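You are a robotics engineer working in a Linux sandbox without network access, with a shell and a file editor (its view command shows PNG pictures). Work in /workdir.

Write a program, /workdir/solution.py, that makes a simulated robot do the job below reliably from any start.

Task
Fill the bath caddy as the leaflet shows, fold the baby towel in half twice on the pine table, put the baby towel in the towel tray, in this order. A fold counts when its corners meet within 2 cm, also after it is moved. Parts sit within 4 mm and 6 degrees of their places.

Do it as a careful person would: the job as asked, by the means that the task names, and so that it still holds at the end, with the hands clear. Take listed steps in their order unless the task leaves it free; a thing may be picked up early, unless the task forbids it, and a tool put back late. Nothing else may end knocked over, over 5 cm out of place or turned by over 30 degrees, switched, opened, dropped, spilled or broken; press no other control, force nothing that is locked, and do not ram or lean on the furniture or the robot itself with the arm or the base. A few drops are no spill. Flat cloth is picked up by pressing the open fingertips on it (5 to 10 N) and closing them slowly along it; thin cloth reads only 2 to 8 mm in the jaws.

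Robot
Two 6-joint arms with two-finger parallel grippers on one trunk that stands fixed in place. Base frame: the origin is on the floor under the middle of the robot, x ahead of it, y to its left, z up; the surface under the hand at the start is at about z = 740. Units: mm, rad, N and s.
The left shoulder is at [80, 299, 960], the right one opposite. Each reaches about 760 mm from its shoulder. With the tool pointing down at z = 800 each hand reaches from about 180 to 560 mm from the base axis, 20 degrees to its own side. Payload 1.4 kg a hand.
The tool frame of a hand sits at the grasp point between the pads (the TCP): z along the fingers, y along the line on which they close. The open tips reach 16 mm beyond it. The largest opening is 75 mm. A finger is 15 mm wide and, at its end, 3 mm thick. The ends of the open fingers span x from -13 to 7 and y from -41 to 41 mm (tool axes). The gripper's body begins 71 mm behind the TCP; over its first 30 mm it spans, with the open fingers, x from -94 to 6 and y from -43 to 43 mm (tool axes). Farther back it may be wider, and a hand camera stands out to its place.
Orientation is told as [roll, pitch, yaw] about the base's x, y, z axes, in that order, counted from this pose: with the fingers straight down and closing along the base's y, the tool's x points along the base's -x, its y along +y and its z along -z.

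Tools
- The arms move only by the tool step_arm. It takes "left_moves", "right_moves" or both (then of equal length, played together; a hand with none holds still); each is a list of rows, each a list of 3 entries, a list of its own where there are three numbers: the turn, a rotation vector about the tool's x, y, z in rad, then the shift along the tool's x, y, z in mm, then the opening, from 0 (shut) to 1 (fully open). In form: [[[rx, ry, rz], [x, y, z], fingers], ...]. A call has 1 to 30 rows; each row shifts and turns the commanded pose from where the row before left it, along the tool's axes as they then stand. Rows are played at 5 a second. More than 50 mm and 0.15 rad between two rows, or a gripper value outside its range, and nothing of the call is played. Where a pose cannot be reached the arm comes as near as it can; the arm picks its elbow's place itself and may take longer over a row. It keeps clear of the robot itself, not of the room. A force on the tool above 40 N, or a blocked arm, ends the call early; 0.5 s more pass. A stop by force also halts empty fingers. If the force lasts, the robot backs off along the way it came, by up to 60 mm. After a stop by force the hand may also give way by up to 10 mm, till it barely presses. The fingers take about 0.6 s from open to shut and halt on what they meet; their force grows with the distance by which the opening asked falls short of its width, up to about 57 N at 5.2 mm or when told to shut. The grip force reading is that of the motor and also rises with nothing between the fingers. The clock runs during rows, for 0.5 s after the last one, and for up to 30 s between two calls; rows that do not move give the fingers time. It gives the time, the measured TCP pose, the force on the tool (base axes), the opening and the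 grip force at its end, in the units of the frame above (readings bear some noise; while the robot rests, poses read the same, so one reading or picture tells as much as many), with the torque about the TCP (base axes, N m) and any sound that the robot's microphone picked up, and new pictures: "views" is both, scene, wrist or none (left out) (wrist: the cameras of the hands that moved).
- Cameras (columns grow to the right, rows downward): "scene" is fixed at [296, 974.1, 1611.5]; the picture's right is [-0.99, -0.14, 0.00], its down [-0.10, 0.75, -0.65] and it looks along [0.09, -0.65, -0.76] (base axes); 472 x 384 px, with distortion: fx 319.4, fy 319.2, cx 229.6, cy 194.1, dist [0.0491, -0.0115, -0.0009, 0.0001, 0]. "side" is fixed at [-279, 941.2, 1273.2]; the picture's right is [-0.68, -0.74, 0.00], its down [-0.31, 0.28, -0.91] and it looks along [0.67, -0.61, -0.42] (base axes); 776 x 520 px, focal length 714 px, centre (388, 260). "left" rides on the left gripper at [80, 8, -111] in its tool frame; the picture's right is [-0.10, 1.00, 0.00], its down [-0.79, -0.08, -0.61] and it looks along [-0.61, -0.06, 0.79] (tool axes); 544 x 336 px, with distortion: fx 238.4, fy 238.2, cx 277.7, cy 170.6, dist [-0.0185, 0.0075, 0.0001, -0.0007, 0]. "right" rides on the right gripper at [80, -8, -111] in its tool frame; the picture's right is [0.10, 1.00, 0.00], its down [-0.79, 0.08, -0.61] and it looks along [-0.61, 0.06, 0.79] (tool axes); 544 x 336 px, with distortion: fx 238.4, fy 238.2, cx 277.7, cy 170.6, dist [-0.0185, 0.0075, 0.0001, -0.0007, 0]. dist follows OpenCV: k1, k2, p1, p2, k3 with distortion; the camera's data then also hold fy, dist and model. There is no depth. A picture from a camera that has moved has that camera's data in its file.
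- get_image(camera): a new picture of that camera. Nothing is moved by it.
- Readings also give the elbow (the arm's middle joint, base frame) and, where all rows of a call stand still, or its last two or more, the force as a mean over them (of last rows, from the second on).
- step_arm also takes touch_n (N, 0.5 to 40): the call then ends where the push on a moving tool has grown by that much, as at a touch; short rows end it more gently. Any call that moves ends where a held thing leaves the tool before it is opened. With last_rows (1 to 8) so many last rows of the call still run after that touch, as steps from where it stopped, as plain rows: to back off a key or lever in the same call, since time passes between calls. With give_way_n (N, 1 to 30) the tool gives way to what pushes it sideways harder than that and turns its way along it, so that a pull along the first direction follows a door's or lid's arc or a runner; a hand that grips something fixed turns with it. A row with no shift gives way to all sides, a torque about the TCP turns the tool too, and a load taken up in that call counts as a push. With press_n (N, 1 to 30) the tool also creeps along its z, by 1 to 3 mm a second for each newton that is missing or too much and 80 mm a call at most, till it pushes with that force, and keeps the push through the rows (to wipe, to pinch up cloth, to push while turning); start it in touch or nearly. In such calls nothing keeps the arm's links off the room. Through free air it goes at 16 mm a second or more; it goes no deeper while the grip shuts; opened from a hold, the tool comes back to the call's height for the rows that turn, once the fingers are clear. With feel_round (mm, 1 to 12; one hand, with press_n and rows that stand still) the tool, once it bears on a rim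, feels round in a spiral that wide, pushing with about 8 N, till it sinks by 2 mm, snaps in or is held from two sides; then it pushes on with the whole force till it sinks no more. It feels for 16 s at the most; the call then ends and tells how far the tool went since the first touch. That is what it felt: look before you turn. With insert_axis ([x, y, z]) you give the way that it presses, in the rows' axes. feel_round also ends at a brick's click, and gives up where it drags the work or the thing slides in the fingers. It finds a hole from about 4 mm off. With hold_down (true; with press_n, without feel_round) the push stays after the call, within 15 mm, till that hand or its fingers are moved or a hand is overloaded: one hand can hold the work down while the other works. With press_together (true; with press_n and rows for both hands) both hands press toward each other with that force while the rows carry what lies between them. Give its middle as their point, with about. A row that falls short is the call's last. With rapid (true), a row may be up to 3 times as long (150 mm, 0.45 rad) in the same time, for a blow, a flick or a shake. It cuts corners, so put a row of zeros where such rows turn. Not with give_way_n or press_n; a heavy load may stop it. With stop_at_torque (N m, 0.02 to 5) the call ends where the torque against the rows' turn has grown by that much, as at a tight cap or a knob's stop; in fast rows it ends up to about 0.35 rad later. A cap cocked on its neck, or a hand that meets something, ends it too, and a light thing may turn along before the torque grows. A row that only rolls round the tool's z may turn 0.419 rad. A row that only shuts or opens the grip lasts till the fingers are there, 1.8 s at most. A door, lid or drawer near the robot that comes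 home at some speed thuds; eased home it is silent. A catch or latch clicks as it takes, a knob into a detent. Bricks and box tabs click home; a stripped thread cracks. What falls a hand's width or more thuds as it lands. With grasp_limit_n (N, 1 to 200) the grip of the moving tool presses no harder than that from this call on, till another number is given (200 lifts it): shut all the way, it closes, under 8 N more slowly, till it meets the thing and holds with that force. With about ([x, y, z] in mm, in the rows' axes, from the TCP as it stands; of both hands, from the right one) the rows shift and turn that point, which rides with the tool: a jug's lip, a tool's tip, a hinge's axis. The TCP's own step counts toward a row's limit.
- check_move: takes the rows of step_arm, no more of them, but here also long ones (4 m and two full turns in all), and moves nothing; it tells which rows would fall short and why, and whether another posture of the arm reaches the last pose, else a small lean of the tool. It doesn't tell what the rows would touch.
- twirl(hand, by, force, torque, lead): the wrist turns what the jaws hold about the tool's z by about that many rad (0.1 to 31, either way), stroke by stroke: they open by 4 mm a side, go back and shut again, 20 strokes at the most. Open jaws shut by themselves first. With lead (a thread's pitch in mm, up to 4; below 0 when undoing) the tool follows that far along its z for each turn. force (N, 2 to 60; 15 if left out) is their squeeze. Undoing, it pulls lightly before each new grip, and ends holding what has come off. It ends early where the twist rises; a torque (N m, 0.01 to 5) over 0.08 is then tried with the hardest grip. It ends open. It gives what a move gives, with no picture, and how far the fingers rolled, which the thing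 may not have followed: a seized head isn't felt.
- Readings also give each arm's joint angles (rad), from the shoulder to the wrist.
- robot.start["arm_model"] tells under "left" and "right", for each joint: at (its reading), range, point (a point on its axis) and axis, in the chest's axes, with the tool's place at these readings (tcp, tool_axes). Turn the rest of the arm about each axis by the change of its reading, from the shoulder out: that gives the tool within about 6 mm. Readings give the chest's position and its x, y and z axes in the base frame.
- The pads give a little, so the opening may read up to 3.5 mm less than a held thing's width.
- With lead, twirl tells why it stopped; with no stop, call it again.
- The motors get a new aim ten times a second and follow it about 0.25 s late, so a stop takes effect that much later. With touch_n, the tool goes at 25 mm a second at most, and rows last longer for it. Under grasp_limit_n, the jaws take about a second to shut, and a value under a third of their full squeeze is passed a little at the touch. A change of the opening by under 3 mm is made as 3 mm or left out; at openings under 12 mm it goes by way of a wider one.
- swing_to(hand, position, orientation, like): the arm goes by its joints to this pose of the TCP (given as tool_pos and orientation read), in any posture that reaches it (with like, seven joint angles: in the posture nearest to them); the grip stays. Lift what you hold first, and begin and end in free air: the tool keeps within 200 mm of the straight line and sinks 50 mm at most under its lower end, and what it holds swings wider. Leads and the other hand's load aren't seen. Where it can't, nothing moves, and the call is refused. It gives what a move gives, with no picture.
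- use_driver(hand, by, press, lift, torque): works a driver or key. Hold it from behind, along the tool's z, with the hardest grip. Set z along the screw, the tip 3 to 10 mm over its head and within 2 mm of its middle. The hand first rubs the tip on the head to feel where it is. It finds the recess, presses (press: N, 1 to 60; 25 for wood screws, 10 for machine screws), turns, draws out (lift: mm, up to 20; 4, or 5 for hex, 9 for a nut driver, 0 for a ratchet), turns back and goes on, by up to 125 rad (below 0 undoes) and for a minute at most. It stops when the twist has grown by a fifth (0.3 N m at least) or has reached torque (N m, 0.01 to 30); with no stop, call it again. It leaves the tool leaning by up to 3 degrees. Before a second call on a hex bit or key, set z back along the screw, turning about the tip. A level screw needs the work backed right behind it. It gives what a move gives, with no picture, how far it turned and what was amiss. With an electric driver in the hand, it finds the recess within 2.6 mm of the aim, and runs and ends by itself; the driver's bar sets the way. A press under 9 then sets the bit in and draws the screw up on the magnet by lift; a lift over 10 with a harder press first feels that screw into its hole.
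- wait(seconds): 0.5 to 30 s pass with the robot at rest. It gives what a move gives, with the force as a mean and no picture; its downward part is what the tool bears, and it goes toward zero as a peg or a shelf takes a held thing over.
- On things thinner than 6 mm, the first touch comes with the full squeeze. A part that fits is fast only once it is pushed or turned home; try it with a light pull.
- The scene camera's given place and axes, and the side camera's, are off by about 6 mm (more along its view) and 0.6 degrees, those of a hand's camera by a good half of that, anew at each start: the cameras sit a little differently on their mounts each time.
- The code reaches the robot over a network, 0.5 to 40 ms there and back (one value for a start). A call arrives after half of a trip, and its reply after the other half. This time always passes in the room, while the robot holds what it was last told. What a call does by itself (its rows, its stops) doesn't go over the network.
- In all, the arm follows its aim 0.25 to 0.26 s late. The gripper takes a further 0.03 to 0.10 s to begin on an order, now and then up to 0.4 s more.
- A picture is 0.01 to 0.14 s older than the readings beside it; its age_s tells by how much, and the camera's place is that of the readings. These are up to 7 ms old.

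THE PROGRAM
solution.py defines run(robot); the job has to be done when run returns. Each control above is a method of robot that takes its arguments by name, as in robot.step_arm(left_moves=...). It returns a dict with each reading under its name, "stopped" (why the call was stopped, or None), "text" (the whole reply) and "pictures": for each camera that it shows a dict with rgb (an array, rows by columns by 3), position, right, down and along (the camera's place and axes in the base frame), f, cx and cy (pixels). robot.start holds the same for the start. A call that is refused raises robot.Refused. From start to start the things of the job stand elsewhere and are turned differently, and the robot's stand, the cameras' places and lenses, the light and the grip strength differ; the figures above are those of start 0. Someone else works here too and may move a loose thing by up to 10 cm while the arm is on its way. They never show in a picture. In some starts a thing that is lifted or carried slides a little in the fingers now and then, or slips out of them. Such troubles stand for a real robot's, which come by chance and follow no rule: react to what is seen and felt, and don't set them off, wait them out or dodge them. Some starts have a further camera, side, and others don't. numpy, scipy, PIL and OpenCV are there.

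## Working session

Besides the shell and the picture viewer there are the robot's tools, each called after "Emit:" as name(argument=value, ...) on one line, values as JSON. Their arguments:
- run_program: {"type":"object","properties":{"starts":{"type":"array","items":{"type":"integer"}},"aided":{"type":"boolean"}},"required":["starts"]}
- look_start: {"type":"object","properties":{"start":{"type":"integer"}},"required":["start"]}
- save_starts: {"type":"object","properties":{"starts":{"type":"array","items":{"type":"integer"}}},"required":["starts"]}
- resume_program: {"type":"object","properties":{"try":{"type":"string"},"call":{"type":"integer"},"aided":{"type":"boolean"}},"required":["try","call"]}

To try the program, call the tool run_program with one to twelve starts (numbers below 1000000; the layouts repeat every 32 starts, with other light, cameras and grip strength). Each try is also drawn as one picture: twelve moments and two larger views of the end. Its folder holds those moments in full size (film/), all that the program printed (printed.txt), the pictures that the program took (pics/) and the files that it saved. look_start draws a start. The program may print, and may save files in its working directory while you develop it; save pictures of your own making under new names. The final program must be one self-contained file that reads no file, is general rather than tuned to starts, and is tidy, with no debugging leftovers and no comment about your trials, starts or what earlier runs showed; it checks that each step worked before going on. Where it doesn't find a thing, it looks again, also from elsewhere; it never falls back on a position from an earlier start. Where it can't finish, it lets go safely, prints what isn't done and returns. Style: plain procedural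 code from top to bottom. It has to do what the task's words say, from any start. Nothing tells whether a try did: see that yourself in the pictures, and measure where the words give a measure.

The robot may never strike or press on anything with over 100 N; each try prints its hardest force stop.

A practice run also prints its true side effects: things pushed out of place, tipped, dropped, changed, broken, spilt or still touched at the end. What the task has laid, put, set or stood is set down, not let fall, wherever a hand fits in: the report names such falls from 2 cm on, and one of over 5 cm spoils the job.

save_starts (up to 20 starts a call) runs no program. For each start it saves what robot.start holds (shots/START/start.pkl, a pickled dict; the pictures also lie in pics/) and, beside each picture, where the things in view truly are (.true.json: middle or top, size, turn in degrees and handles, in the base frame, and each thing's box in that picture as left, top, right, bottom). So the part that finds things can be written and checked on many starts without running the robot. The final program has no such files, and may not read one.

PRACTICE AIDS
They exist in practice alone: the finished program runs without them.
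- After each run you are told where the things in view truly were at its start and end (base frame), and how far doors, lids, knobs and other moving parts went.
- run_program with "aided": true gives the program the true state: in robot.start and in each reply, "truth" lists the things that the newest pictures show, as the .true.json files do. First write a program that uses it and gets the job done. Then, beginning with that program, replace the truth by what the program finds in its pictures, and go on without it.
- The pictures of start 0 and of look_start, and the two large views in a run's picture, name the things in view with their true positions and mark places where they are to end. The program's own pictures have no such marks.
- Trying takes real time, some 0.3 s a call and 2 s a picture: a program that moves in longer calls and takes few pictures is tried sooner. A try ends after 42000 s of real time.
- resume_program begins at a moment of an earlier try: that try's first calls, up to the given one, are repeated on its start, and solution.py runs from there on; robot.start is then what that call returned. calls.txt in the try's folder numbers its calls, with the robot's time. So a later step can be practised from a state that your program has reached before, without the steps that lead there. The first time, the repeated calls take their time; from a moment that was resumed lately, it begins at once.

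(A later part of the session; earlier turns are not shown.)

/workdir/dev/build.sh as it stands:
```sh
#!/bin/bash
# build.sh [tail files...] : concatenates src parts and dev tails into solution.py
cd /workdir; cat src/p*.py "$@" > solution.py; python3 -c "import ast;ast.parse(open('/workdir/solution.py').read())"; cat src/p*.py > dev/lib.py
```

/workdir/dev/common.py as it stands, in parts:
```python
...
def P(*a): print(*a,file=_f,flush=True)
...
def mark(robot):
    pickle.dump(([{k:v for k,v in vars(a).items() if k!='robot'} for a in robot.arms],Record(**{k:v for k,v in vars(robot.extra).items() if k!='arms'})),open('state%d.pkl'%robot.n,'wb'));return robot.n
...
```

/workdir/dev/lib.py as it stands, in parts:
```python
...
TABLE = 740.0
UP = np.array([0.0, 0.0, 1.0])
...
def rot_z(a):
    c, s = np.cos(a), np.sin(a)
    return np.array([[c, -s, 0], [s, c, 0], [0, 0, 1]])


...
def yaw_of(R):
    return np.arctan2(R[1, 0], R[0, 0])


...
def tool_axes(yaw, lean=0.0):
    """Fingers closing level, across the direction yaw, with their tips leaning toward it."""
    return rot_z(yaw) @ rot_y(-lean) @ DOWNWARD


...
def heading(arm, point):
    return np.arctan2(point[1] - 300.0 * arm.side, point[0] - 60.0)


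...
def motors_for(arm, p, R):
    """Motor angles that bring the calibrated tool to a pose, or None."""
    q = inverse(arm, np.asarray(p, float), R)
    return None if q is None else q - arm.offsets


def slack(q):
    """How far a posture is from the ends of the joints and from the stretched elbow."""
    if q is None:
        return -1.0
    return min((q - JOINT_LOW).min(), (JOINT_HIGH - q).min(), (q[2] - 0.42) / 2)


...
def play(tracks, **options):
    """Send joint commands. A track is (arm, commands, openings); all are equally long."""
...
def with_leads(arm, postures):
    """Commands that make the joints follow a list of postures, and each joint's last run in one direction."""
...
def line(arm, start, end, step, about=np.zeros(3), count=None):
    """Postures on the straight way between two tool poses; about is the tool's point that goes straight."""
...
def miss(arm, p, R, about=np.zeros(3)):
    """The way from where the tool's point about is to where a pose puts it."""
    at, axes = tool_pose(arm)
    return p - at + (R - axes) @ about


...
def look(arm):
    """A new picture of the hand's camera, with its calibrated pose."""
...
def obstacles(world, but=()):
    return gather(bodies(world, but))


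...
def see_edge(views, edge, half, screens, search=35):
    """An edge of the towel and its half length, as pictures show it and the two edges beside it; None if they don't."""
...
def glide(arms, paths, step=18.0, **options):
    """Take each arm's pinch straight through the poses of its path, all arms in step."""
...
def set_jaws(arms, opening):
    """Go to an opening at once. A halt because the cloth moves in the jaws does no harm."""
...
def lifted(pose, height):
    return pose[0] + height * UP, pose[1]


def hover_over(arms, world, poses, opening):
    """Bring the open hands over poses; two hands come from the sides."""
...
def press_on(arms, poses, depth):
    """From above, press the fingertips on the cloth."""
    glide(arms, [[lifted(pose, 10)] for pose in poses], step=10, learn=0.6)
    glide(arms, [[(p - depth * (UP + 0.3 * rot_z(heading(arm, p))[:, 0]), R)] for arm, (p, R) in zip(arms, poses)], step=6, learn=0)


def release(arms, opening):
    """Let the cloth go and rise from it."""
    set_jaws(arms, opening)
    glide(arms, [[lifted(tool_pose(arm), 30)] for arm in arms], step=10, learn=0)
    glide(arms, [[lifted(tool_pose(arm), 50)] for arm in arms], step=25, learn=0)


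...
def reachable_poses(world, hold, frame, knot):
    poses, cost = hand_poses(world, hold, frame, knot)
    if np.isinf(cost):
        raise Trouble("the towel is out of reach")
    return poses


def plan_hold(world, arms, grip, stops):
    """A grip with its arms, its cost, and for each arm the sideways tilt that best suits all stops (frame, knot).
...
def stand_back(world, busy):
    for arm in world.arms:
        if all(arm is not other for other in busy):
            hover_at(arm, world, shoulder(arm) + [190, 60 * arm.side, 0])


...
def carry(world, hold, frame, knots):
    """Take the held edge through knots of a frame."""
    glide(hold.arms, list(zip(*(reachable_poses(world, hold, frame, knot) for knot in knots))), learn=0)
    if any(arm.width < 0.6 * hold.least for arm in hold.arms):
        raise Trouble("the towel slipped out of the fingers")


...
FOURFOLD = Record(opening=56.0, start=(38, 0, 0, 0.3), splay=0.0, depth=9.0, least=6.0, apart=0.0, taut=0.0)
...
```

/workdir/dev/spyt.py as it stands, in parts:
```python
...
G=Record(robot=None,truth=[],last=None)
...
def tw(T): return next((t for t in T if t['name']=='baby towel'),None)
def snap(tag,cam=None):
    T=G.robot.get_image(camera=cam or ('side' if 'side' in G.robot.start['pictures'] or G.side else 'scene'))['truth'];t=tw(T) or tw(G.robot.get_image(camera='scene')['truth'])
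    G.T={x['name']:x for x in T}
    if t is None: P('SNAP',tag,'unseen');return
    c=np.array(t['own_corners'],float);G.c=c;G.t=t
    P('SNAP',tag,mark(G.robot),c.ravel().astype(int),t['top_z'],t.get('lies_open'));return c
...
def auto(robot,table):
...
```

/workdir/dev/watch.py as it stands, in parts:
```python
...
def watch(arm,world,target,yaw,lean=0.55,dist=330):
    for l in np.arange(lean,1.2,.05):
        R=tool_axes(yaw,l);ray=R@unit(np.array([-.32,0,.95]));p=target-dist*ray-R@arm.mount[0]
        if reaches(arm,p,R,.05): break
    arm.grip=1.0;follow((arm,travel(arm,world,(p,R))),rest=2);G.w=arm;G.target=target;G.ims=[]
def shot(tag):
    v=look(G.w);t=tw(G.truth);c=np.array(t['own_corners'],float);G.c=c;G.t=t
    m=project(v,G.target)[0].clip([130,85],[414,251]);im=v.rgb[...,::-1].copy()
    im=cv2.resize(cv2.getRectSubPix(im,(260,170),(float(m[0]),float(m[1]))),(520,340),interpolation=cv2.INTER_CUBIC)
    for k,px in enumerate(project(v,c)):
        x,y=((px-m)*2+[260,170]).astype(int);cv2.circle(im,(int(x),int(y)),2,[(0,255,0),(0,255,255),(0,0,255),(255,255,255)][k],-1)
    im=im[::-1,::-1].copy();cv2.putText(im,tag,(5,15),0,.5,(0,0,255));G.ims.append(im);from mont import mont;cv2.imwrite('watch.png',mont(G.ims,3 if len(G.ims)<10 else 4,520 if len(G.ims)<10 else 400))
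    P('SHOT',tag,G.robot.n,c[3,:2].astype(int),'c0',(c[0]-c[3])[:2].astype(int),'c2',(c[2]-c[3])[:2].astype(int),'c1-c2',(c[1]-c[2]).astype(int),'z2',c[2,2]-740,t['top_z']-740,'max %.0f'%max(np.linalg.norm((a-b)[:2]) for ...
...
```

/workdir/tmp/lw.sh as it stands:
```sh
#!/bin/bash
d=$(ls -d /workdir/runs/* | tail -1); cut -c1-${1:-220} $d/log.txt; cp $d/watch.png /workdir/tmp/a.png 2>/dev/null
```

Emit:
resume_program(try="059_start26", call=117, aided=true)

```text
start 26: the program ran to its end; ended at 217 s after 23 calls; force stops 0; side effects: none; picture: runs/060_start26/film.png
truly, at the start (base frame, mm): bath caddy middle [461.0, 380.0, 760.0], turned -92.0 degrees; bath foam bottle middle [580.0, 413.0, 802.0], turned 55.0 degrees; shampoo bottle middle [230.0, 625.0, 799.0], turned -108.0 degrees; body milk bottle middle [423.0, 564.0, 794.0], turned 53.0 degrees; massage oil bottle middle [243.0, 767.0, 789.0], turned -127.0 degrees; caddy divider middle [378.0, 685.0, 769.0], turned -90.0 degrees; caddy divider middle [378.0, 633.0, 769.0], turned -90.0 degrees; baby soap middle [311.0, 541.0, 752.0], turned -128.0 degrees; cream jar middle [554.0, 668.0, 763.0], turned 103.0 degrees; little duck middle [269.0, 459.0, 764.0], turned -1.0 degrees; baby hairbrush middle [259.0, 353.0, 805.0], turned -119.0 degrees; bath thermometer middle [315.0, 326.0, 797.0], turned -118.0 degrees; baby towel middle [421.0, 116.0, 745.0], its own corners [[246.0, 236.0, 743.0], [260.0, -23.0, 743.0], [594.0, 17.0, 743.0], [584.0, 243.0, 743.0]], 95% lying open; pine table top [595.0, 250.0, 740.0], turned -90.0 degrees; towel tray top [490.0, -232.0, 744.0], turned -120.0 degrees; towel tray middle [490.0, -232.0, 754.0], turned -120.0 degrees
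truly, at the end (base frame, mm): bath caddy middle [461.0, 380.0, 760.0], turned -92.0 degrees; bath foam bottle middle [580.0, 413.0, 802.0], turned 55.0 degrees; shampoo bottle middle [230.0, 625.0, 799.0], turned -108.0 degrees; body milk bottle middle [423.0, 564.0, 794.0], turned 53.0 degrees; massage oil bottle middle [243.0, 767.0, 789.0], turned -127.0 degrees; caddy divider middle [378.0, 685.0, 769.0], turned -90.0 degrees; caddy divider middle [378.0, 633.0, 769.0], turned -90.0 degrees; baby soap middle [311.0, 541.0, 752.0], turned -128.0 degrees; cream jar middle [554.0, 668.0, 763.0], turned 103.0 degrees; little duck middle [269.0, 459.0, 764.0], turned -1.0 degrees; baby hairbrush middle [259.0, 353.0, 805.0], turned -119.0 degrees; bath thermometer middle [315.0, 326.0, 797.0], turned -118.0 degrees; baby towel middle [404.0, 87.0, 746.0], its own corners [[469.0, 225.0, 751.0], [500.0, -20.0, 757.0], [481.0, -45.0, 743.0], [476.0, 214.0, 743.0]], 53% lying open; pine table top [595.0, 250.0, 740.0], turned -90.0 degrees; towel tray top [490.0, -232.0, 744.0], turned -120.0 degrees; brush block middle [288.0, 341.0, 756.0], turned -118.0 degrees
```

```bash
cd /workdir && tmp/lw.sh
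```

```text
resumed 0.5 ('059_start26', 117)
SNAP a 119 [469 225 751 500 -20 757 481 -45 743 476 214 743] 759.0 0.53
```

View /workdir/tmp/a.png

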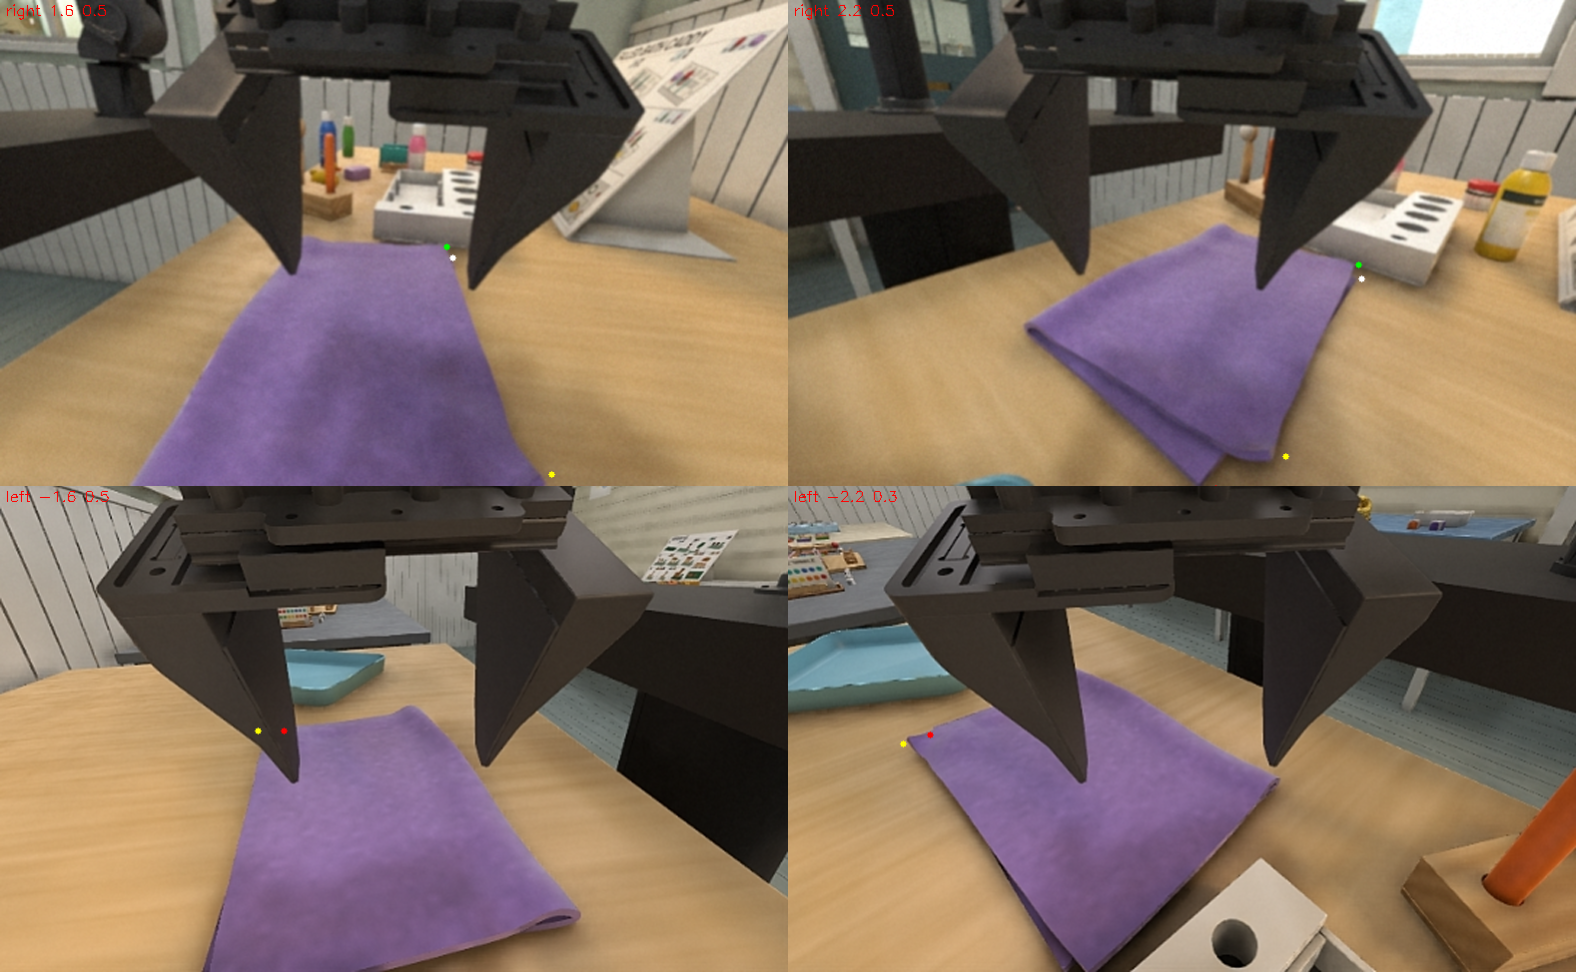

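```bash
cd /workdir
for s in 9 12 15 18 19 20 23 26; do python3 - <<E
import re,numpy as np
L=open('/workdir/runs/059_start$s/log.txt').read().split('\n')
g=[l for l in L if l.startswith('SNAP grip')][-1];c=np.array(g[g.index('[')+1:g.index(']')].split(),float).reshape(4,3)
y=np.radians(float([l for l in L if l.startswith(' BOX') and l.strip().endswith('2')][0].split(']')[1].split()[0]))
R=np.array([[np.cos(y),-np.sin(y)],[np.sin(y),np.cos(y)]]);a=((c[:3]-c[3])[:,:2]@R).ravel()
t=[l for l in L if l.startswith('TRAYFIT')][0];b=np.array(re.search(r'rel \[(.*?)\]',t).group(1).split(),float)
print($s,a.round().astype(int),b.astype(int),'change',(b-a).round().astype(int),[l for l in L if l.startswith(' BOX')][-1][5:])
E
done
```

```text
9 [ -3   4  -7   8 -22  -9] [ -2   2  -4   7 -11 -15] change [ 1 -2  3 -1 11 -6] 196 [ 507.7 -300.4] 17.8 [176.2 158.9] 2
12 [ -7  12 -16  17 -33   6] [ -6   6 -14  15 -23  -3] change [ 1 -6  2 -2 10 -9] 223 [ 338.7 -192.9] -18.4 [179.7 146.2] 2
15 [ -5   8 -10  12 -32  -4] [ -3   3  -9  10 -20 -10] change [ 2 -5  1 -2 12 -6] 222 [ 417. -226.] 0.0 [178. 156.] 2
18 [ -5  11 -10  13 -39   3] [ -5   8  -8  13 -29   0] change [ 0 -3  2  0 10 -3] 225 [ 385.2 -142.8] 16.1 [175.5 159.9] 2
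19 [ -8   1 -22  13 -32  -3] [ -6   2 -23  14 -21 -10] change [ 2  1 -1  1 11 -7] 207 [ 542.2 -247.9] -4.5 [188.3 170. ] None
20 [-4  5 -5  8 -9 -6] [ -1   3   0   7   4 -17] change [  3  -2   5  -1  13 -11] 203 [ 544.3 -419.5] 24.5 [182.5 158.2] 2
23 [ -7   9  -6   3 -16 -11] [ -4   4  -6   4  -2 -23] change [  3  -5   0   1  14 -12] 194 [ 468.1 -264.5] -20.6 [194.6 147.4] 2
26 [ -9  12 -14  16 -40   5] [ -6   9 -11  15 -19  -6] change [  3  -3   3  -1  21 -11] 194 [ 483.4 -249.4] -31.0 [195.8 140.9] 2
```

```bash
cd /workdir && cat >> dev/watch.py <<'E'
def variant(table):
    import os
    f='/workdir/tmp/variant.txt';k=int(open(f).read());open(f,'w').write(str(k+1));P('VARIANT',k,table[k%len(table)]);return table[k%len(table)]
def layers(tag,yaw):
    if getattr(G,'w',None) is not None and G.pics:
        _P=globals()['P'];globals()['P']=lambda *a:None;shot(tag);globals()['P']=_P
    else:
        t=tw(G.robot.get_image(camera='scene')['truth']) or tw(G.robot.get_image(camera='right')['truth']);G.c=np.array(t['own_corners'],float);G.t=t
    c=G.c;r=(c-c[3])@rot_z(yaw);f=lambda v:'(%3d %3d)'%tuple(np.round(v[:2]))
    P('%-7s L2%s L3%s L4%s S %2.0f max %2.0f z'%(tag,f(r[0]),f(r[1]),f(r[2]),r[0,1]+r[1,1]-r[2,1],max(np.linalg.norm((a-b)[:2]) for a in c for b in c)),(c[:,2]-740).astype(int),'top',G.t['top_z']-740,'w',[a.width for a in G.robot.arms],c[3,:2])
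G.pics=False
def shut(arm,pose,way,opening,depth,rows=4):
    p,R=pose;p=p-depth*(UP+0.3*rot_z(heading(arm,p))[:,0])
    if not np.any(way): return set_jaws([arm],0)
    cm,_=with_leads(arm,line(arm,(p,R),(p+way,R),1,count=rows))
    grips=[w/75 if w>12 else 0 for w in np.linspace(opening,0,rows+1)[1:]]
    try: play([(arm,cm+cm[-1:],grips+[0])],grasp_limit_n=200)
    except Trouble as e: P('stop',str(e)[:60]);set_jaws([arm],0)
E
cat > dev/tail_f.py <<'E'
def run(robot):
    robot,L,Rt=auto(robot,[('059_start20',158)]);world=robot.extra;G.keep=False;G.quiet=True;G.pics=True
    V=variant([(.3,56,38,22,0,.2),(.6,46,29,14,0,.6),(.85,38,22,12,-4,.85),(.6,46,29,0,0,.1)])
    scoop,opening,bite,travel,rise,lay=V
    try:
        c=snap('a');edge=(np.array([c[3][0]-85,c[3][1]-134,754]),rot_z(np.pi/2))
        watch(L,world,np.array([430,-120,760.]),-1.1,.7,400)
        p,R=world.stands['tray'][0];tray=p,R@rot_z(np.pi/2);ty=yaw_of(R)
        grip=Record(**{**vars(FOURFOLD),'opening':opening,'start':(bite,0,0,scoop),'least':0})
        way=[(150,0,70,scoop),(100,0,80,scoop),(40,0,76,lay),(-25,0,52,lay),(-62,0,24,lay)]
        hold=plan_hold(world,[Rt],grip,[(edge,grip.start),(tray,way[0]),(tray,way[-1])]);P(hold.asides,hold.cost)
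        poses=reachable_poses(world,hold,edge,hold.start);hover_over([Rt],world,poses,opening)
        e=see_edge([look(Rt)],edge,87,obstacles(world),20)[0];edge=e;y0=yaw_of(e[1])-np.pi/2;layers('start',y0)
        poses=reachable_poses(world,hold,edge,hold.start);press_on([Rt],poses,9);layers('press',y0)
        shut(Rt,poses[0],travel*edge[1][:,0]+rise*UP,opening,9);layers('grip',y0)
        carry(world,hold,edge,[(-15,0,22,scoop)]);layers('lift',y0)
        carry(world,hold,tray,way[:2]);layers('front',ty)
        carry(world,hold,tray,way[2:]);layers('in',ty)
        release([Rt],Rt.width+22);layers('end',ty)
    except Exception: P(traceback.format_exc()[-600:])
E
echo 0 > tmp/variant.txt; cat > tmp/ln.sh <<'E'
#!/bin/bash
for d in $(ls -d /workdir/runs/* | tail -${1:-1}); do echo "# $(basename $d)"; grep -v "^resumed\|^SNAP a\|^ pre\|^ EDGE" $d/log.txt | cut -c1-${2:-170}; cp $d/watch.png /workdir/tmp/a.png 2>/dev/null; done
E
chmod +x tmp/ln.sh; dev/build.sh dev/common.py dev/spyt.py dev/watch.py dev/tail_f.py
```

```text
(no output)
```

Emit:
resume_program(try="059_start20", call=158, aided=true)

```text
start 20: the program ran to its end; ended at 266 s after 31 calls; force stops 0; side effects: none; picture: runs/061_start20/film.png
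truly, at the start (base frame, mm): bath caddy middle [529.0, 210.0, 760.0], turned -75.0 degrees; bath foam bottle middle [444.0, 414.0, 802.0], turned 134.0 degrees; shampoo bottle middle [536.0, 462.0, 799.0], turned -142.0 degrees; body milk bottle middle [675.0, 499.0, 794.0], turned -14.0 degrees; massage oil bottle middle [287.0, 279.0, 789.0], turned 171.0 degrees; caddy divider middle [338.0, 492.0, 769.0], turned -91.0 degrees; caddy divider middle [336.0, 440.0, 769.0], turned -91.0 degrees; baby soap middle [563.0, 586.0, 752.0], turned 81.0 degrees; cream jar middle [352.0, 350.0, 763.0], turned 124.0 degrees; little duck middle [377.0, 270.0, 764.0], turned -147.0 degrees; baby hairbrush middle [293.0, 188.0, 805.0], turned -93.0 degrees; bath thermometer middle [355.0, 188.0, 797.0], turned -93.0 degrees; baby towel middle [475.0, -85.0, 745.0], its own corners [[309.0, 48.0, 743.0], [305.0, -212.0, 743.0], [641.0, -196.0, 743.0], [647.0, 30.0, 743.0]], 96% lying open; pine table top [645.0, 50.0, 740.0], turned -90.0 degrees; towel tray top [532.0, -398.0, 744.0], turned -62.0 degrees; slotted block middle [337.0, 466.0, 750.0], turned -91.0 degrees
truly, at the end (base frame, mm): bath caddy middle [529.0, 210.0, 760.0], turned -75.0 degrees; bath foam bottle middle [444.0, 414.0, 802.0], turned 134.0 degrees; shampoo bottle middle [536.0, 462.0, 799.0], turned -142.0 degrees; body milk bottle middle [675.0, 499.0, 794.0], turned -14.0 degrees; massage oil bottle middle [287.0, 279.0, 789.0], turned 171.0 degrees; caddy divider middle [338.0, 492.0, 769.0], turned -91.0 degrees; caddy divider middle [336.0, 440.0, 769.0], turned -91.0 degrees; baby soap middle [563.0, 586.0, 752.0], turned 81.0 degrees; cream jar middle [352.0, 350.0, 763.0], turned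 124.0 degrees; little duck middle [377.0, 270.0, 764.0], turned -147.0 degrees; baby hairbrush middle [293.0, 188.0, 805.0], turned -93.0 degrees; bath thermometer middle [355.0, 188.0, 797.0], turned -93.0 degrees; baby towel middle [539.0, -406.0, 756.0], its own corners [[580.0, -315.0, 753.0], [579.0, -310.0, 758.0], [590.0, -327.0, 765.0], [586.0, -317.0, 747.0]], 27% lying open; pine table top [645.0, 50.0, 740.0], turned -90.0 degrees; towel tray top [532.0, -398.0, 744.0], turned -62.0 degrees; towel tray middle [532.0, -398.0, 754.0], turned -62.0 degrees
```

Emit:
resume_program(try="059_start20", call=158, aided=true)

```text
start 20: the program ran to its end; ended at 268 s after 31 calls; force stops 0; side effects: none; picture: runs/062_start20/film.png
truly, at the start (base frame, mm): bath caddy middle [529.0, 210.0, 760.0], turned -75.0 degrees; bath foam bottle middle [444.0, 414.0, 802.0], turned 134.0 degrees; shampoo bottle middle [536.0, 462.0, 799.0], turned -142.0 degrees; body milk bottle middle [675.0, 499.0, 794.0], turned -14.0 degrees; massage oil bottle middle [287.0, 279.0, 789.0], turned 171.0 degrees; caddy divider middle [338.0, 492.0, 769.0], turned -91.0 degrees; caddy divider middle [336.0, 440.0, 769.0], turned -91.0 degrees; baby soap middle [563.0, 586.0, 752.0], turned 81.0 degrees; cream jar middle [352.0, 350.0, 763.0], turned 124.0 degrees; little duck middle [377.0, 270.0, 764.0], turned -147.0 degrees; baby hairbrush middle [293.0, 188.0, 805.0], turned -93.0 degrees; bath thermometer middle [355.0, 188.0, 797.0], turned -93.0 degrees; baby towel middle [475.0, -85.0, 745.0], its own corners [[309.0, 48.0, 743.0], [305.0, -212.0, 743.0], [641.0, -196.0, 743.0], [647.0, 30.0, 743.0]], 96% lying open; pine table top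 [645.0, 50.0, 740.0], turned -90.0 degrees; towel tray top [532.0, -398.0, 744.0], turned -62.0 degrees; slotted block middle [337.0, 466.0, 750.0], turned -91.0 degrees
truly, at the end (base frame, mm): bath caddy middle [529.0, 210.0, 760.0], turned -75.0 degrees; bath foam bottle middle [444.0, 414.0, 802.0], turned 134.0 degrees; shampoo bottle middle [536.0, 462.0, 799.0], turned -142.0 degrees; body milk bottle middle [675.0, 499.0, 794.0], turned -14.0 degrees; massage oil bottle middle [287.0, 279.0, 789.0], turned 171.0 degrees; caddy divider middle [338.0, 492.0, 769.0], turned -91.0 degrees; caddy divider middle [336.0, 440.0, 769.0], turned -91.0 degrees; baby soap middle [563.0, 586.0, 752.0], turned 81.0 degrees; cream jar middle [352.0, 350.0, 763.0], turned 124.0 degrees; little duck middle [377.0, 270.0, 764.0], turned -147.0 degrees; baby hairbrush middle [293.0, 188.0, 805.0], turned -93.0 degrees; bath thermometer middle [355.0, 188.0, 797.0], turned -93.0 degrees; baby towel middle [529.0, -387.0, 755.0], its own corners [[577.0, -297.0, 752.0], [575.0, -294.0, 757.0], [595.0, -322.0, 764.0], [581.0, -301.0, 747.0]], 28% lying open; pine table top [645.0, 50.0, 740.0], turned -90.0 degrees; towel tray top [532.0, -398.0, 744.0], turned -62.0 degrees; towel tray middle [532.0, -398.0, 754.0], turned -62.0 degrees
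```

Emit:
resume_program(try="059_start20", call=158, aided=true)

```text
start 20: the program ran to its end; ended at 270 s after 32 calls; force stops 0; side effects: none; picture: runs/063_start20/film.png
truly, at the start (base frame, mm): bath caddy middle [529.0, 210.0, 760.0], turned -75.0 degrees; bath foam bottle middle [444.0, 414.0, 802.0], turned 134.0 degrees; shampoo bottle middle [536.0, 462.0, 799.0], turned -142.0 degrees; body milk bottle middle [675.0, 499.0, 794.0], turned -14.0 degrees; massage oil bottle middle [287.0, 279.0, 789.0], turned 171.0 degrees; caddy divider middle [338.0, 492.0, 769.0], turned -91.0 degrees; caddy divider middle [336.0, 440.0, 769.0], turned -91.0 degrees; baby soap middle [563.0, 586.0, 752.0], turned 81.0 degrees; cream jar middle [352.0, 350.0, 763.0], turned 124.0 degrees; little duck middle [377.0, 270.0, 764.0], turned -147.0 degrees; baby hairbrush middle [293.0, 188.0, 805.0], turned -93.0 degrees; bath thermometer middle [355.0, 188.0, 797.0], turned -93.0 degrees; baby towel middle [475.0, -85.0, 745.0], its own corners [[309.0, 48.0, 743.0], [305.0, -212.0, 743.0], [641.0, -196.0, 743.0], [647.0, 30.0, 743.0]], 96% lying open; pine table top [645.0, 50.0, 740.0], turned -90.0 degrees; towel tray top [532.0, -398.0, 744.0], turned -62.0 degrees; slotted block middle [337.0, 466.0, 750.0], turned -91.0 degrees
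truly, at the end (base frame, mm): bath caddy middle [529.0, 210.0, 760.0], turned -75.0 degrees; bath foam bottle middle [444.0, 414.0, 802.0], turned 134.0 degrees; shampoo bottle middle [536.0, 462.0, 799.0], turned -142.0 degrees; body milk bottle middle [675.0, 499.0, 794.0], turned -14.0 degrees; massage oil bottle middle [287.0, 279.0, 789.0], turned 171.0 degrees; caddy divider middle [338.0, 492.0, 769.0], turned -91.0 degrees; caddy divider middle [336.0, 440.0, 769.0], turned -91.0 degrees; baby soap middle [563.0, 586.0, 752.0], turned 81.0 degrees; cream jar middle [352.0, 350.0, 763.0], turned 124.0 degrees; little duck middle [377.0, 270.0, 764.0], turned -147.0 degrees; baby hairbrush middle [293.0, 188.0, 805.0], turned -93.0 degrees; bath thermometer middle [355.0, 188.0, 797.0], turned -93.0 degrees; baby towel middle [519.0, -393.0, 755.0], its own corners [[564.0, -302.0, 752.0], [561.0, -299.0, 757.0], [573.0, -317.0, 765.0], [568.0, -304.0, 747.0]], 27% lying open; pine table top [645.0, 50.0, 740.0], turned -90.0 degrees; towel tray top [532.0, -398.0, 744.0], turned -62.0 degrees; towel tray middle [532.0, -398.0, 754.0], turned -62.0 degrees
```

```bash
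cd /workdir && tmp/ln.sh 3; cat tmp/variant.txt
```

```text
# 061_start20
VARIANT 0 (0.3, 56, 38, 22, 0, 0.2)
[np.float64(-0.34999999999999964)] 1.978928514289307
start   L2( -4   5) L3( -5   8) L4( -9  -6) S 19 max 15 z [ 8 13 22  3] top 30.0 w [74.5, 56.4] [484.  41.]
press   L2( -4   5) L3( -5   8) L4( -9  -6) S 19 max 15 z [ 8 13 22  3] top 30.0 w [74.5, 56.4] [484.  41.]
grip    L2( -4   5) L3( -5   8) L4( -8  -5) S 18 max 13 z [ 8 13 23  3] top 38.0 w [74.5, 8.2] [490.  46.]
lift    L2( -3   6) L3( -4   9) L4( -8  -5) S 20 max 15 z [ 8 13 23  3] top 44.0 w [74.5, 7.9] [500.  -7.]
front   L2( -3   6) L3( -2  10) L4( -6  -5) S 21 max 16 z [ 7 12 22  3] top 95.0 w [74.5, 7.6] [ 530. -220.]
in      L2( -4   5) L3( -4  10) L4( -2  -9) S 23 max 19 z [13 18 26  7] top 50.0 w [74.5, 7.6] [ 585. -318.]
end     L2( -4   5) L3( -3   9) L4( -1 -11) S 25 max 20 z [13 18 25  7] top 37.0 w [74.5, 29.7] [ 586. -317.]
# 062_start20
VARIANT 1 (0.6, 46, 29, 14, 0, 0.6)
[np.float64(-0.5999999999999999)] 5.689122755473769
start   L2( -4   5) L3( -5   8) L4( -9  -6) S 19 max 15 z [ 8 13 22  3] top 30.0 w [74.5, 46.4] [484.  41.]
press   L2( -4   5) L3( -5   8) L4( -9  -6) S 19 max 15 z [ 8 13 22  3] top 30.0 w [74.5, 46.0] [484.  41.]
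grip    L2( -4   5) L3( -5   8) L4( -5 -10) S 23 max 18 z [ 8 13 22  3] top 28.0 w [74.5, 5.8] [486.  49.]
lift    L2( -4   6) L3( -5   9) L4( -1 -21) S 36 max 30 z [ 8 13 20  3] top 34.0 w [74.5, 5.2] [494.  22.]
front   L2( -2   7) L3( -2  11) L4( -3 -16) S 34 max 28 z [ 8 13 20  3] top 81.0 w [74.5, 5.0] [ 531. -199.]
in      L2( -2   5) L3( -2   8) L4(  1 -26) S 38 max 34 z [12 17 24  7] top 43.0 w [74.5, 5.0] [ 581. -301.]
end     L2( -2   5) L3( -2   9) L4(  2 -25) S 40 max 34 z [12 17 24  7] top 38.0 w [74.5, 27.0] [ 581. -301.]
# 063_start20
VARIANT 2 (0.85, 38, 22, 12, -4, 0.85)
[np.float64(-0.7)] 9.38223296508492
start   L2( -4   5) L3( -5   8) L4( -9  -6) S 19 max 15 z [ 8 13 22  3] top 30.0 w [74.5, 38.4] [484.  41.]
press   L2( -4   5) L3( -5   8) L4( -9  -6) S 19 max 15 z [ 8 13 22  3] top 30.0 w [74.5, 38.2] [484.  41.]
grip    L2( -4   5) L3( -5   9) L4( -6  -7) S 21 max 16 z [ 8 13 23  3] top 28.0 w [74.5, 5.4] [485.  46.]
lift    L2( -4   5) L3( -5   8) L4( -7  -9) S 22 max 17 z [ 8 13 22  3] top 31.0 w [74.5, 5.2] [496.  14.]
front   L2( -3   7) L3( -2  11) L4( -7  -5) S 24 max 17 z [ 8 13 22  3] top 82.0 w [74.5, 5.2] [ 521. -207.]
in      L2( -3   4) L3( -3   7) L4( -1 -11) S 22 max 18 z [12 17 26  7] top 35.0 w [74.5, 5.1] [ 568. -305.]
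end     L2( -3   4) L3( -4   8) L4( -2 -14) S 25 max 22 z [12 17 25  7] top 33.0 w [74.5, 27.1] [ 568. -304.]
3
```

View /workdir/runs/061_start20/watch.png

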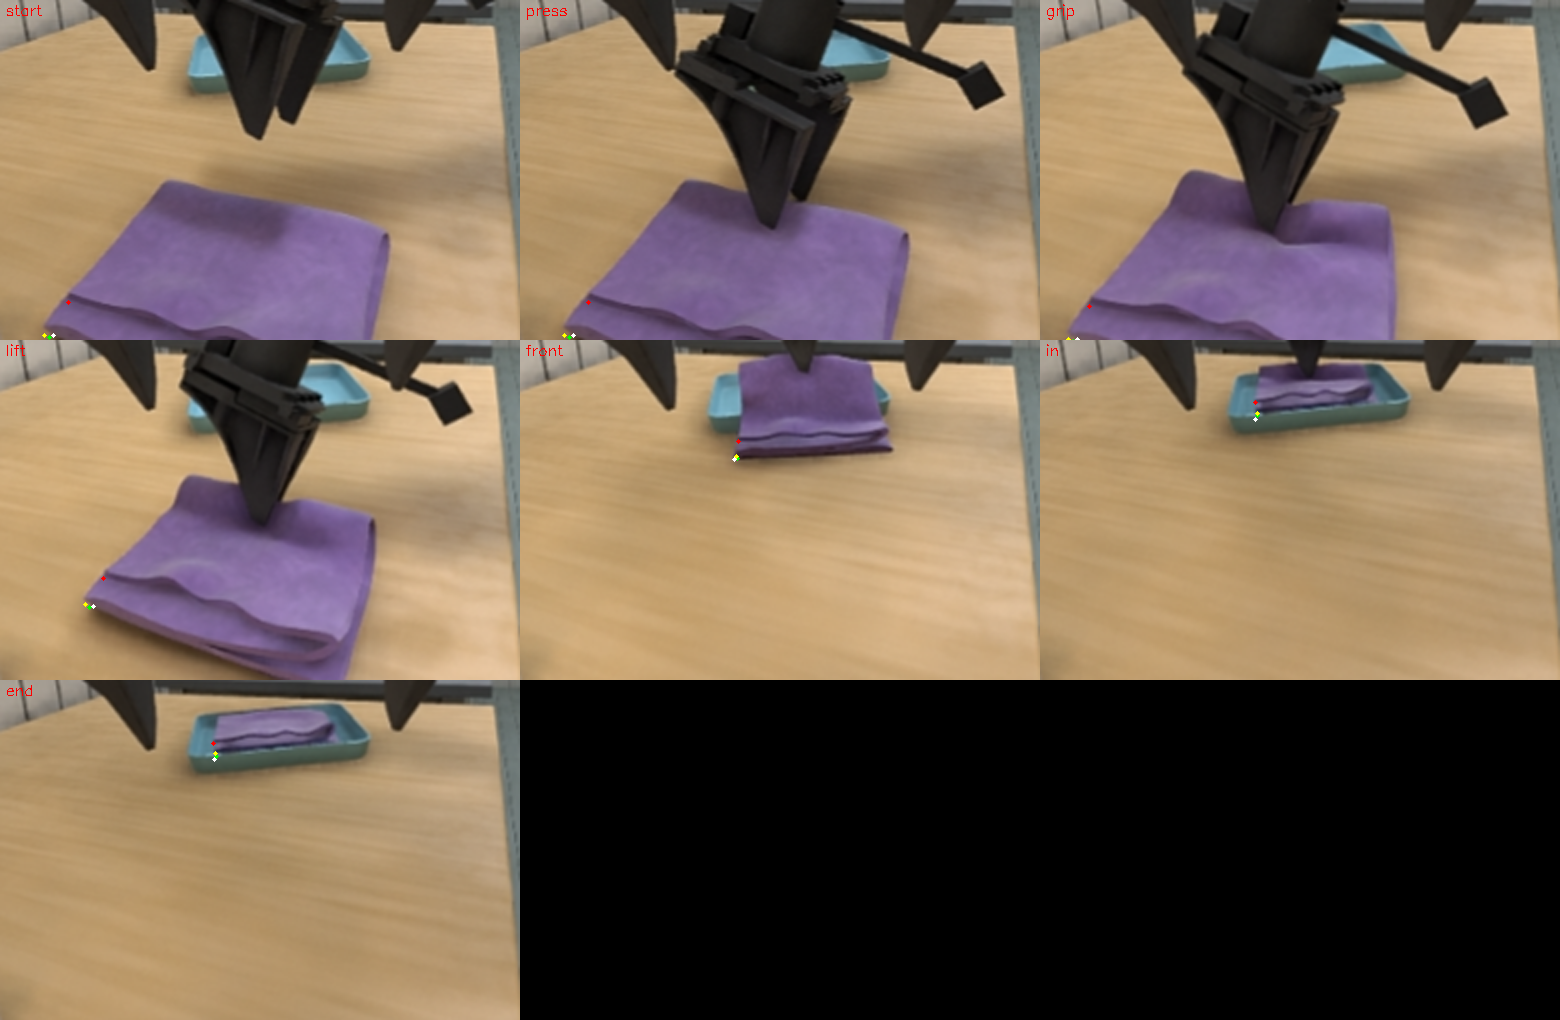

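```bash
cd /workdir
cat > dev/tail_f.py <<'E'
def spin(arm,world,a,b,turn,height,opening=60):
    y0=-turn/2+heading(arm,a)
    poses=[(np.r_[(a+(b-a)*k)[:2],TABLE+height+16],tool_axes(y0+turn*k)) for k in np.linspace(0,1,7)]
    P('slack',[round(slack(motors_for(arm,*p)),2) for p in poses])
    hover_over([arm],world,poses[:1],opening)
    glide([arm],[[lifted(poses[0],22)]],step=10,learn=.6);glide([arm],[poses[:1]],step=6,learn=0);P('miss',-miss(arm,*poses[0]));return poses
def run(robot):
    robot,L,Rt=auto(robot,[('059_start20',158)]);world=robot.extra;G.keep=False;G.quiet=True;G.pics=True
    V=variant([(14,1,18),(18,1,12),(8,1,18)])
    height,sense,step=V
    try:
        c=snap('a');mid=np.array([c[3][0]-87,c[3][1]-65,740]);stand_back(world,[L])
        watch(Rt,world,mid+[0,-20,20],1.3,.8,430);layers('start',0)
        poses=spin(L,world,mid,mid+[0,-50,0],sense*np.pi,height);layers('press',0)
        glide([L],[poses[1:4]],step=step,learn=0);layers('half',sense*np.pi/2);P('miss',-miss(L,*poses[3]))
        glide([L],[poses[4:]],step=step,learn=0);layers('full',np.pi)
        release([L],60);layers('end',np.pi);P(mark(robot))
    except Exception: P(traceback.format_exc()[-600:])
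E
echo 0 > tmp/variant.txt; dev/build.sh dev/common.py dev/spyt.py dev/watch.py dev/tail_f.py
```

```text
(no output)
```

Emit:
resume_program(try="059_start20", call=158, aided=true)

```text
start 20: the program ran to its end; ended at 273 s after 26 calls; force stops 0; side effects: none; picture: runs/064_start20/film.png
truly, at the start (base frame, mm): bath caddy middle [529.0, 210.0, 760.0], turned -75.0 degrees; bath foam bottle middle [444.0, 414.0, 802.0], turned 134.0 degrees; shampoo bottle middle [536.0, 462.0, 799.0], turned -142.0 degrees; body milk bottle middle [675.0, 499.0, 794.0], turned -14.0 degrees; massage oil bottle middle [287.0, 279.0, 789.0], turned 171.0 degrees; caddy divider middle [338.0, 492.0, 769.0], turned -91.0 degrees; caddy divider middle [336.0, 440.0, 769.0], turned -91.0 degrees; baby soap middle [563.0, 586.0, 752.0], turned 81.0 degrees; cream jar middle [352.0, 350.0, 763.0], turned 124.0 degrees; little duck middle [377.0, 270.0, 764.0], turned -147.0 degrees; baby hairbrush middle [293.0, 188.0, 805.0], turned -93.0 degrees; bath thermometer middle [355.0, 188.0, 797.0], turned -93.0 degrees; baby towel middle [475.0, -85.0, 745.0], its own corners [[309.0, 48.0, 743.0], [305.0, -212.0, 743.0], [641.0, -196.0, 743.0], [647.0, 30.0, 743.0]], 96% lying open; pine table top [645.0, 50.0, 740.0], turned -90.0 degrees; towel tray top [532.0, -398.0, 744.0], turned -62.0 degrees; slotted block middle [337.0, 466.0, 750.0], turned -91.0 degrees
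truly, at the end (base frame, mm): bath caddy middle [529.0, 210.0, 760.0], turned -75.0 degrees; bath foam bottle middle [444.0, 414.0, 802.0], turned 134.0 degrees; shampoo bottle middle [536.0, 462.0, 799.0], turned -142.0 degrees; body milk bottle middle [675.0, 499.0, 794.0], turned -14.0 degrees; massage oil bottle middle [287.0, 279.0, 789.0], turned 171.0 degrees; caddy divider middle [338.0, 492.0, 769.0], turned -91.0 degrees; caddy divider middle [336.0, 440.0, 769.0], turned -91.0 degrees; baby soap middle [563.0, 586.0, 752.0], turned 81.0 degrees; cream jar middle [352.0, 350.0, 763.0], turned 124.0 degrees; little duck middle [377.0, 270.0, 764.0], turned -147.0 degrees; baby hairbrush middle [293.0, 188.0, 805.0], turned -93.0 degrees; bath thermometer middle [355.0, 188.0, 797.0], turned -93.0 degrees; baby towel middle [378.0, -73.0, 751.0], its own corners [[280.0, -98.0, 748.0], [279.0, -101.0, 753.0], [289.0, -92.0, 762.0], [279.0, -92.0, 743.0]], 28% lying open; pine table top [645.0, 50.0, 740.0], turned -90.0 degrees; towel tray top [532.0, -398.0, 744.0], turned -62.0 degrees; brush block middle [324.0, 189.0, 756.0], turned -93.0 degrees
```

```bash
cd /workdir && tmp/ln.sh 1
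```

```text
# 064_start20
VARIANT 0 (14, 1, 18)
start   L2( -4   5) L3( -5   8) L4( -9  -6) S 19 max 15 z [ 8 13 22  3] top 30.0 w [51.6, 75.0] [484.  41.]
slack [np.float64(0.4), np.float64(0.27), np.float64(0.14), np.float64(0.01), np.float64(0.01), np.float64(0.13), np.float64(0.25)]
miss [-0.1  0.5  4.9]
press   L2( -4   5) L3( -5   8) L4( -9  -6) S 19 max 15 z [ 8 13 22  3] top 28.0 w [59.5, 75.0] [484.  41.]
half    L2( -3   6) L3( -2   9) L4( -9  -3) S 18 max 14 z [ 8 14 22  3] top 30.0 w [59.5, 75.0] [353.  48.]
miss [ 1.3 -2.7  5.5]
full    L2( -2   6) L3( -1   9) L4(-11   0) S 15 max 13 z [ 8 13 22  3] top 33.0 w [59.5, 75.0] [278. -91.]
end     L2( -1   6) L3(  0   9) L4(-10   0) S 15 max 13 z [ 8 13 22  3] top 29.0 w [59.5, 75.0] [279. -92.]
184
```

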